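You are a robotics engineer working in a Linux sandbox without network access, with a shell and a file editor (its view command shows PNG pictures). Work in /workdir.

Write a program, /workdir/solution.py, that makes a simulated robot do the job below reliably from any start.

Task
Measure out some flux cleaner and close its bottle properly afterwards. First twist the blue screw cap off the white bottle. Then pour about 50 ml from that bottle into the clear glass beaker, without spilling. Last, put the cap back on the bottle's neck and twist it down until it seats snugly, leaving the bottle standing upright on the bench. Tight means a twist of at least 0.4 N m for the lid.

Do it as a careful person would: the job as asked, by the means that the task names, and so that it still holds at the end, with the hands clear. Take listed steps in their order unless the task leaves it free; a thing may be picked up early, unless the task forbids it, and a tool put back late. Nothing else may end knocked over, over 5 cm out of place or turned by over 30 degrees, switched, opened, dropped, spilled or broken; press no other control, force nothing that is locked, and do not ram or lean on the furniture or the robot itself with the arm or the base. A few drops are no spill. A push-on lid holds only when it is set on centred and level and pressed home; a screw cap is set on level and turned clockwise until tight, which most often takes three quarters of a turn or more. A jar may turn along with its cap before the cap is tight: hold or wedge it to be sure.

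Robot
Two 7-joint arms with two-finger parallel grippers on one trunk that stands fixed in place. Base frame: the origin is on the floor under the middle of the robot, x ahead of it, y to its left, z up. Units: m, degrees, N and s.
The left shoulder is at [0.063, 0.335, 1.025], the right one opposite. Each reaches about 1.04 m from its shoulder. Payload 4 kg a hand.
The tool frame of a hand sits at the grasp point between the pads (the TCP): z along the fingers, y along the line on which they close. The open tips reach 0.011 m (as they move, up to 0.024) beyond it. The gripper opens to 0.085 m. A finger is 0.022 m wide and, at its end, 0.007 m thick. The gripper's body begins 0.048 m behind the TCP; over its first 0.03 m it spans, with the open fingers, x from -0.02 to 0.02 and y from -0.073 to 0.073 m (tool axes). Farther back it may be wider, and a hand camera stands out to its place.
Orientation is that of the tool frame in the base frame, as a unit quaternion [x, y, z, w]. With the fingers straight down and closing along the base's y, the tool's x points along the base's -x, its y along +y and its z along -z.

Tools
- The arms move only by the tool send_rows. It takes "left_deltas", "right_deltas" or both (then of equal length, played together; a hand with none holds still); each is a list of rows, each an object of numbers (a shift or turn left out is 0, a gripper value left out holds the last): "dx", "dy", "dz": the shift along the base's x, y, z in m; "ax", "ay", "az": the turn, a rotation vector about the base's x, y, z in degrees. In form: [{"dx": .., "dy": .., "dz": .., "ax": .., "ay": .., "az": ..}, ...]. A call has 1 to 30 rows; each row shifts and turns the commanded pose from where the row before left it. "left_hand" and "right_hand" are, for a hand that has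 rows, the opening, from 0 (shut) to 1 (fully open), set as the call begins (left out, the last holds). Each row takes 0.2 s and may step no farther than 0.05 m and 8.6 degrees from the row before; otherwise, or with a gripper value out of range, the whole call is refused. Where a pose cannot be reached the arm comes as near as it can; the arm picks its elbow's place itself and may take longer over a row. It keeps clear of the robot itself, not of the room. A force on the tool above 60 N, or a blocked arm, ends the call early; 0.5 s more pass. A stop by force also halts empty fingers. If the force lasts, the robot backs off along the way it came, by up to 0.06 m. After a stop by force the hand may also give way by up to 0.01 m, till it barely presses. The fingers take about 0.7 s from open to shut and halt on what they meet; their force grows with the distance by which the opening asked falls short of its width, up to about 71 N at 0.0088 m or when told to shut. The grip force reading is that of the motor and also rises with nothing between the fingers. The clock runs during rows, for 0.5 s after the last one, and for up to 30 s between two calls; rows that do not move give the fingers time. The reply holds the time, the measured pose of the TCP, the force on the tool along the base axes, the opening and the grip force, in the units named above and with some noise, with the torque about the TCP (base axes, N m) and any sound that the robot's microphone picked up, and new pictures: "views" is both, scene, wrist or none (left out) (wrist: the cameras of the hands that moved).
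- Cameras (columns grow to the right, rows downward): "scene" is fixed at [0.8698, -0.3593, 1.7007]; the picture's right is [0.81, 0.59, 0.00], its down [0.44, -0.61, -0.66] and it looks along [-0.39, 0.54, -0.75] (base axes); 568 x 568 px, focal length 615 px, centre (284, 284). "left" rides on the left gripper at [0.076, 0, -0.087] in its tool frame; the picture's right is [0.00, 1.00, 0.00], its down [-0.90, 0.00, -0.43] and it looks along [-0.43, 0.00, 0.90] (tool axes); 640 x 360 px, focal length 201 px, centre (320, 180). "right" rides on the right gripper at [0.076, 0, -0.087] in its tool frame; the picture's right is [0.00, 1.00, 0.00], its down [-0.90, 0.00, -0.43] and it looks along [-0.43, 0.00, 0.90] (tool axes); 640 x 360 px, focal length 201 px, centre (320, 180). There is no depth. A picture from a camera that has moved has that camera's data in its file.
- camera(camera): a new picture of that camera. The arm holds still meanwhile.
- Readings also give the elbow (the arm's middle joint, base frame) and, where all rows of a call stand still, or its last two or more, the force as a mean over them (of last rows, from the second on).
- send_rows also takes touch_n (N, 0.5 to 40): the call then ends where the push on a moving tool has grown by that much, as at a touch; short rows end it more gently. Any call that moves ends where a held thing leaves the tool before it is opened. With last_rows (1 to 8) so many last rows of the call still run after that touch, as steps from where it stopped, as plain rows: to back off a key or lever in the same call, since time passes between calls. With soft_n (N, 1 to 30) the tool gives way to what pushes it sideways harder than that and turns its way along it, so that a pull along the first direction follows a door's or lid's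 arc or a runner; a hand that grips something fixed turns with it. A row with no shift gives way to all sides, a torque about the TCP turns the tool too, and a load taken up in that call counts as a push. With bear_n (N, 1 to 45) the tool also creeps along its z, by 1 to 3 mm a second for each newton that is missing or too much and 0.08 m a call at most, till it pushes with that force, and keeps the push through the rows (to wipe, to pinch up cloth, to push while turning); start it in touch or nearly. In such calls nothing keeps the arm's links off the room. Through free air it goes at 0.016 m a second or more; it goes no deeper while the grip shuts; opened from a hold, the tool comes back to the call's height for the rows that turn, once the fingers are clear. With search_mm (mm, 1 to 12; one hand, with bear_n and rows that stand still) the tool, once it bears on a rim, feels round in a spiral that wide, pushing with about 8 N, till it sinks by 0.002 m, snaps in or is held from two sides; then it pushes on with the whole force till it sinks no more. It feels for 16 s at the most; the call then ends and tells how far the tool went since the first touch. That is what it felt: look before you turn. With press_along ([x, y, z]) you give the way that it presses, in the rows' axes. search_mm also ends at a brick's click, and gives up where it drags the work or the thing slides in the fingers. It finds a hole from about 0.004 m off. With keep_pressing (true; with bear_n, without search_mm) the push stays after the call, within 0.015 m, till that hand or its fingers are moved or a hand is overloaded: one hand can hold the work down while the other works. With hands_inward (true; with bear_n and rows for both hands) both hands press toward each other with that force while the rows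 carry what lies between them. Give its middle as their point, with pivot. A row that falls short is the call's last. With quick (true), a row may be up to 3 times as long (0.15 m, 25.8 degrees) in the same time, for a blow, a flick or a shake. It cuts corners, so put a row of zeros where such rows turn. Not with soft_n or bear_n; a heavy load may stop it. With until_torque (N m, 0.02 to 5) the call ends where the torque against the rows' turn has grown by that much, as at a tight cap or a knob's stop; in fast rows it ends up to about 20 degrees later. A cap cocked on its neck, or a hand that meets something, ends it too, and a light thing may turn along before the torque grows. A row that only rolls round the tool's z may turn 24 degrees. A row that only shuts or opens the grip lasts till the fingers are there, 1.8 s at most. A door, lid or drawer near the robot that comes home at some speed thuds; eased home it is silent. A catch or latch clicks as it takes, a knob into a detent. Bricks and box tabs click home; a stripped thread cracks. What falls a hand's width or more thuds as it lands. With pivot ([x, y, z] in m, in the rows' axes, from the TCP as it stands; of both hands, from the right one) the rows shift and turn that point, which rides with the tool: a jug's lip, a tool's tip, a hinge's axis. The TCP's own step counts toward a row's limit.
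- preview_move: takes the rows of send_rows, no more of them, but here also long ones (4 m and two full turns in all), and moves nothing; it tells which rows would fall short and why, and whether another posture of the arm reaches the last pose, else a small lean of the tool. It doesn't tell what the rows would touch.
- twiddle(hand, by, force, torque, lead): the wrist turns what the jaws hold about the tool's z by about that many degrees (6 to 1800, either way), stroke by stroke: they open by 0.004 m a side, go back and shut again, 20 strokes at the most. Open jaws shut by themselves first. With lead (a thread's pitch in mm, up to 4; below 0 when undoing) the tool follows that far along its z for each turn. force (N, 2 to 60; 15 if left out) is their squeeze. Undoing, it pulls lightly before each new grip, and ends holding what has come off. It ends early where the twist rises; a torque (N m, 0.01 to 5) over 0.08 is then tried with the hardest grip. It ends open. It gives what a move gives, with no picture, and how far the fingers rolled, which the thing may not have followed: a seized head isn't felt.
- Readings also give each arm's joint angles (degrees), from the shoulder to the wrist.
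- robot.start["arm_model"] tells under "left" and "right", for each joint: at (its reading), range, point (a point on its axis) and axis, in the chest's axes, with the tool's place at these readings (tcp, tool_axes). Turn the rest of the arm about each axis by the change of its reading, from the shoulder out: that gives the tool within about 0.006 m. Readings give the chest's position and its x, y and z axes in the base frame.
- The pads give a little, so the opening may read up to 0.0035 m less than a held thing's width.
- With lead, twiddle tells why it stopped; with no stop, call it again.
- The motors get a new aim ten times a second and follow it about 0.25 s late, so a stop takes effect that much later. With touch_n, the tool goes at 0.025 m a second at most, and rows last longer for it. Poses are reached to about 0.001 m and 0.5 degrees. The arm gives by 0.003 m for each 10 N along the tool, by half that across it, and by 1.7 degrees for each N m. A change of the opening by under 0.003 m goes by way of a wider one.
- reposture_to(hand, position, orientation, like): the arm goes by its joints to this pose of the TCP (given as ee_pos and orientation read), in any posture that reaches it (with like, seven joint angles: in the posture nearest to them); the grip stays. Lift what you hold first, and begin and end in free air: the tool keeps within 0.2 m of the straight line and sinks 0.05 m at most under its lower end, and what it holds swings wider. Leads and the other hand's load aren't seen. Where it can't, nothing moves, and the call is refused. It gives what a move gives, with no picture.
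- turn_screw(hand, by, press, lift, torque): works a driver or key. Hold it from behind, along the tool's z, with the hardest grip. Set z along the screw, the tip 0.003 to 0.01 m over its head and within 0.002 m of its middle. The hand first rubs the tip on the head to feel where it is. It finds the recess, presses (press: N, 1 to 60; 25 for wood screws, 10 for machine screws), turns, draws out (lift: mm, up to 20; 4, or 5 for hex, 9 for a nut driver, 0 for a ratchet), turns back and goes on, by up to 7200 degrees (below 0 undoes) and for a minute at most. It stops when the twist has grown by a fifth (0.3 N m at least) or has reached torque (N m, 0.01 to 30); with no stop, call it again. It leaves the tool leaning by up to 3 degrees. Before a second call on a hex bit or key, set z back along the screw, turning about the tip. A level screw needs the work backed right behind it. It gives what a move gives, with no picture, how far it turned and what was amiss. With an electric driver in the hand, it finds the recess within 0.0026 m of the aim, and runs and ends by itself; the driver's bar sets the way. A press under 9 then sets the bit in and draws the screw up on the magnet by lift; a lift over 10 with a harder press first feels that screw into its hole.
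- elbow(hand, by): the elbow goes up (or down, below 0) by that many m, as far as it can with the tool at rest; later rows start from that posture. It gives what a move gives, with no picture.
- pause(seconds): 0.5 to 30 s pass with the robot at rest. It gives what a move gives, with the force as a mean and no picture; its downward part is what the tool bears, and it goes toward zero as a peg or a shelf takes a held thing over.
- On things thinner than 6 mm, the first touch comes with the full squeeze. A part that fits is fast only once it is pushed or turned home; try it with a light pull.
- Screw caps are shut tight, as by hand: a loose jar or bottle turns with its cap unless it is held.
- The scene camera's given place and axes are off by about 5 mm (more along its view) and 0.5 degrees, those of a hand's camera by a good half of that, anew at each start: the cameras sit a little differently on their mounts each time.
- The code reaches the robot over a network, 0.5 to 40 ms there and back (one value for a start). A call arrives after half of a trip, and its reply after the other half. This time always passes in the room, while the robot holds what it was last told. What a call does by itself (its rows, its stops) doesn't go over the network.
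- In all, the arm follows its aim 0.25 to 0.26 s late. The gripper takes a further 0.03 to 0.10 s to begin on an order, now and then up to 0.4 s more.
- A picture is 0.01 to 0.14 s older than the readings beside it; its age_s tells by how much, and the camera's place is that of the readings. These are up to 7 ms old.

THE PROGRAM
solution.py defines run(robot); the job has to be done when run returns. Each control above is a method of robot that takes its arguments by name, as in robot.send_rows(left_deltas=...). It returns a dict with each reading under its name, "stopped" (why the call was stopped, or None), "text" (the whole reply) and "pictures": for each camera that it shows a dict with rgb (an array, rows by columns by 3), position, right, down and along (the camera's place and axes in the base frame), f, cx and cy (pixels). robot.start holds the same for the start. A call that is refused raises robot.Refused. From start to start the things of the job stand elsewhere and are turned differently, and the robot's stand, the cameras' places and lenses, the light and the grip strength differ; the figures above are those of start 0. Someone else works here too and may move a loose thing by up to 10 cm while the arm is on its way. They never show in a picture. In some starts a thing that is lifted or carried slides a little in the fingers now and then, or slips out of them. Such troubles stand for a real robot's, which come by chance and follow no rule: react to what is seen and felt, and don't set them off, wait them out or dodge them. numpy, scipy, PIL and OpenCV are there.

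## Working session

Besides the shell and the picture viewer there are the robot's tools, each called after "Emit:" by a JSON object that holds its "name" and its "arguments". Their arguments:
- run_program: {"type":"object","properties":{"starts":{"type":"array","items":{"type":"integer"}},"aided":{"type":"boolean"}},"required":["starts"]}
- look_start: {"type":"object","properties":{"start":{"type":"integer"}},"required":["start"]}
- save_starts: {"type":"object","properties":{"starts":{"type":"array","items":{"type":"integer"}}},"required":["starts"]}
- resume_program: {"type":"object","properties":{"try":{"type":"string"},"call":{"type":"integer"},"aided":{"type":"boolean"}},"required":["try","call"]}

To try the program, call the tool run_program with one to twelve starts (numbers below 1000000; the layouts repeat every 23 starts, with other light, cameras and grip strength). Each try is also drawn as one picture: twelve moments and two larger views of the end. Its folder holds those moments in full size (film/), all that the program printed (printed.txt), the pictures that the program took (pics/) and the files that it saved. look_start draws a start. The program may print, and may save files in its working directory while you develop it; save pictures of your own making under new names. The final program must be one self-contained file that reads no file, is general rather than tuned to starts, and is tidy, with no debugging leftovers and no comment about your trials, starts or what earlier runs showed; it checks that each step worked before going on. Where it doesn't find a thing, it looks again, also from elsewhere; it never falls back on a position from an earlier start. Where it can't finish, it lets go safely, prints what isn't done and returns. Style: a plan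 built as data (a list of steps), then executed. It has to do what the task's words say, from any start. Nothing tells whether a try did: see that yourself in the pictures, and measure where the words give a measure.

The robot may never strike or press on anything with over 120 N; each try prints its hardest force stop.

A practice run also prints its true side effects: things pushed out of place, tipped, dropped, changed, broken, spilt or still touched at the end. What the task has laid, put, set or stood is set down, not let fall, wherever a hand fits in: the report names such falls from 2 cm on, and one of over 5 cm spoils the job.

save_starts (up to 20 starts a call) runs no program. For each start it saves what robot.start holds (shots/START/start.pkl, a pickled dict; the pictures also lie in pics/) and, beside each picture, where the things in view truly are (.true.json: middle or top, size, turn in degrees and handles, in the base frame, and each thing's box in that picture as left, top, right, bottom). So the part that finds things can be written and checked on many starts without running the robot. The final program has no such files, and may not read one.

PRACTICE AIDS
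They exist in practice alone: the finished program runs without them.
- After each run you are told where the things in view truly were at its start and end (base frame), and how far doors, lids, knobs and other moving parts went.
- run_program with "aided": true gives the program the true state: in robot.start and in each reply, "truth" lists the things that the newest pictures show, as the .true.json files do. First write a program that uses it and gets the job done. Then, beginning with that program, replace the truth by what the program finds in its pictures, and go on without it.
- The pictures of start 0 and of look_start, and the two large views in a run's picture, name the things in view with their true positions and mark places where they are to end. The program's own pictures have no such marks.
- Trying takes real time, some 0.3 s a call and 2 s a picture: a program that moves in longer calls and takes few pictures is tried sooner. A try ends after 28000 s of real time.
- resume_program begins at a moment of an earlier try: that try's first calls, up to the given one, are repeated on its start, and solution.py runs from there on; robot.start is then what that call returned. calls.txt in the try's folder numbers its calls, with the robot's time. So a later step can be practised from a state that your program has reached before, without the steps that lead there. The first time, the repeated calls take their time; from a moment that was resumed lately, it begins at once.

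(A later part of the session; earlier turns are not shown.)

View /workdir/dev/ends.png

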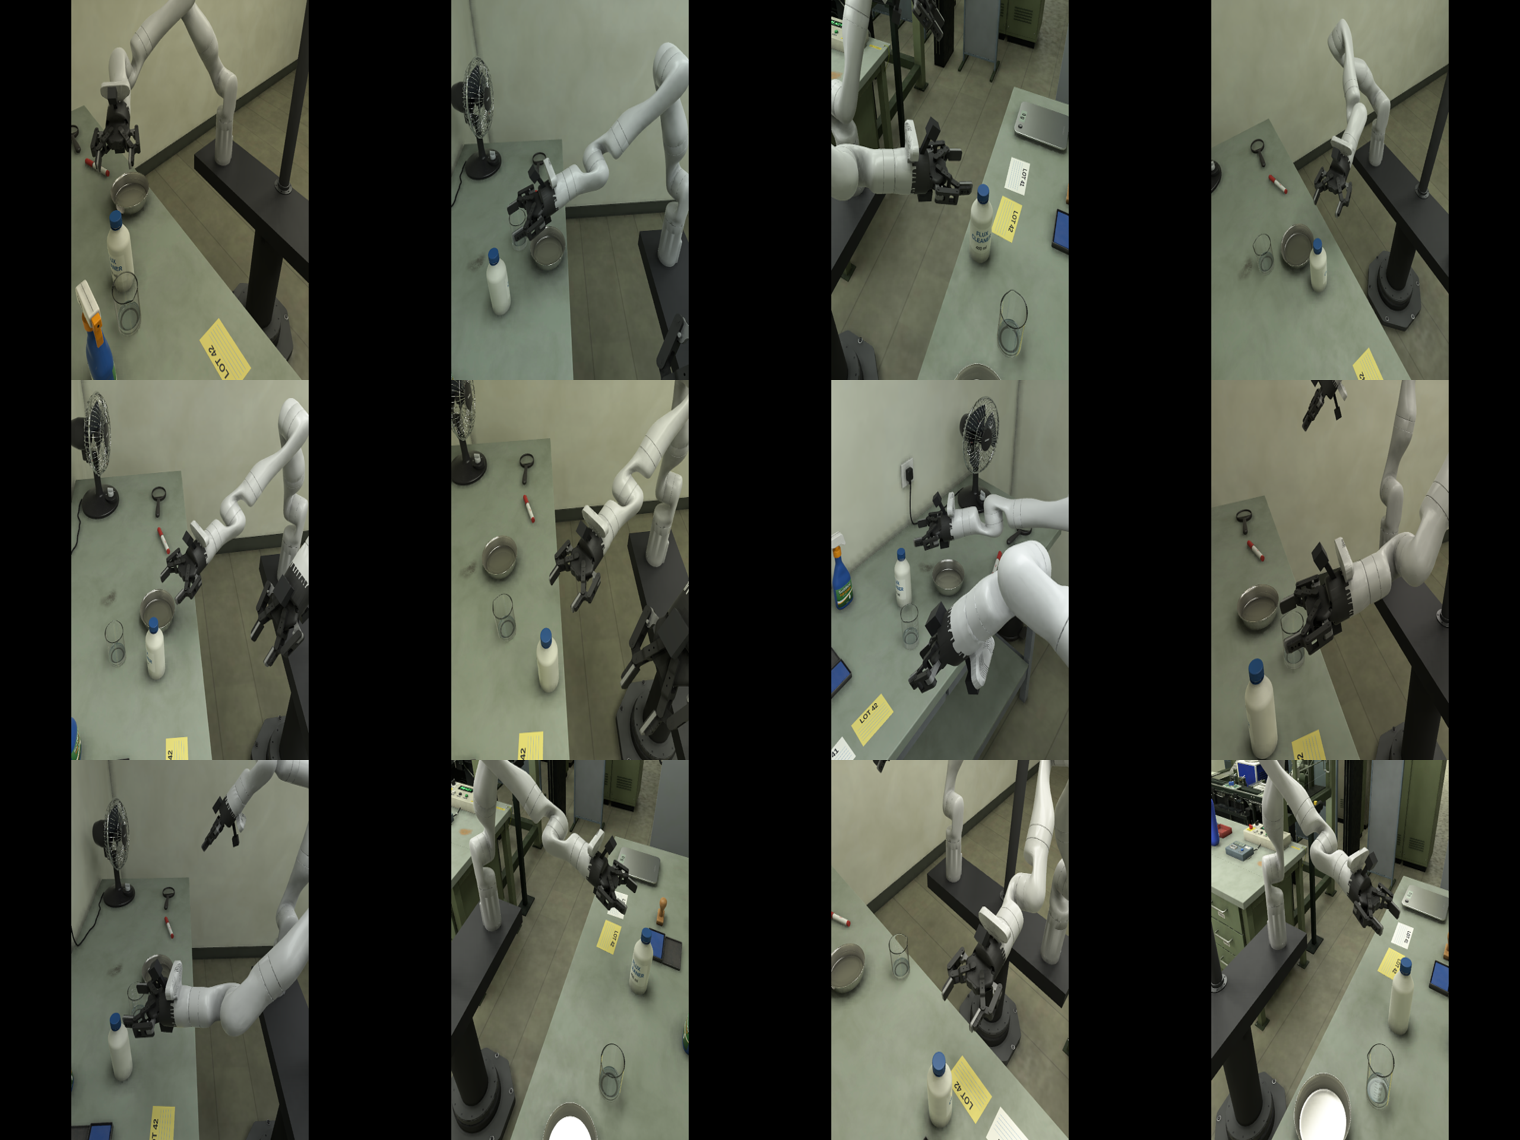

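```bash
cd /workdir && for s in $(seq 5001 5012); do echo $s repostures $(grep -c reposture_to runs/055_start$s/calls.txt) twiddles $(grep -c twiddle runs/055_start$s/calls.txt) scene_looks $(ls runs/055_start$s/pics/*scene.png | wc -l) "$(cat runs/055_start$s/printed.txt)"; done; cmp solution.py runs/055_start5001/solution.py && echo final-file-ok
```

```text
5001 repostures 1 twiddles 2 scene_looks 2 Done: about 55 ml poured, cap tight, bottle standing.
5002 repostures 1 twiddles 2 scene_looks 2 Done: about 50 ml poured, cap tight, bottle standing.
5003 repostures 1 twiddles 2 scene_looks 2 Done: about 50 ml poured, cap tight, bottle standing.
5004 repostures 1 twiddles 2 scene_looks 2 Done: about 54 ml poured, cap tight, bottle standing.
5005 repostures 1 twiddles 2 scene_looks 2 Done: about 47 ml poured, cap tight, bottle standing.
5006 repostures 1 twiddles 2 scene_looks 2 Done: about 47 ml poured, cap tight, bottle standing.
5007 repostures 1 twiddles 2 scene_looks 2 Done: about 51 ml poured, cap tight, bottle standing.
5008 repostures 1 twiddles 2 scene_looks 2 Done: about 48 ml poured, cap tight, bottle standing.
5009 repostures 1 twiddles 2 scene_looks 2 Done: about 47 ml poured, cap tight, bottle standing.
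5010 repostures 1 twiddles 2 scene_looks 2 Done: about 52 ml poured, cap tight, bottle standing.
5011 repostures 1 twiddles 2 scene_looks 2 Done: about 48 ml poured, cap tight, bottle standing.
5012 repostures 1 twiddles 2 scene_looks 2 Done: about 53 ml poured, cap tight, bottle standing.
final-file-ok
```

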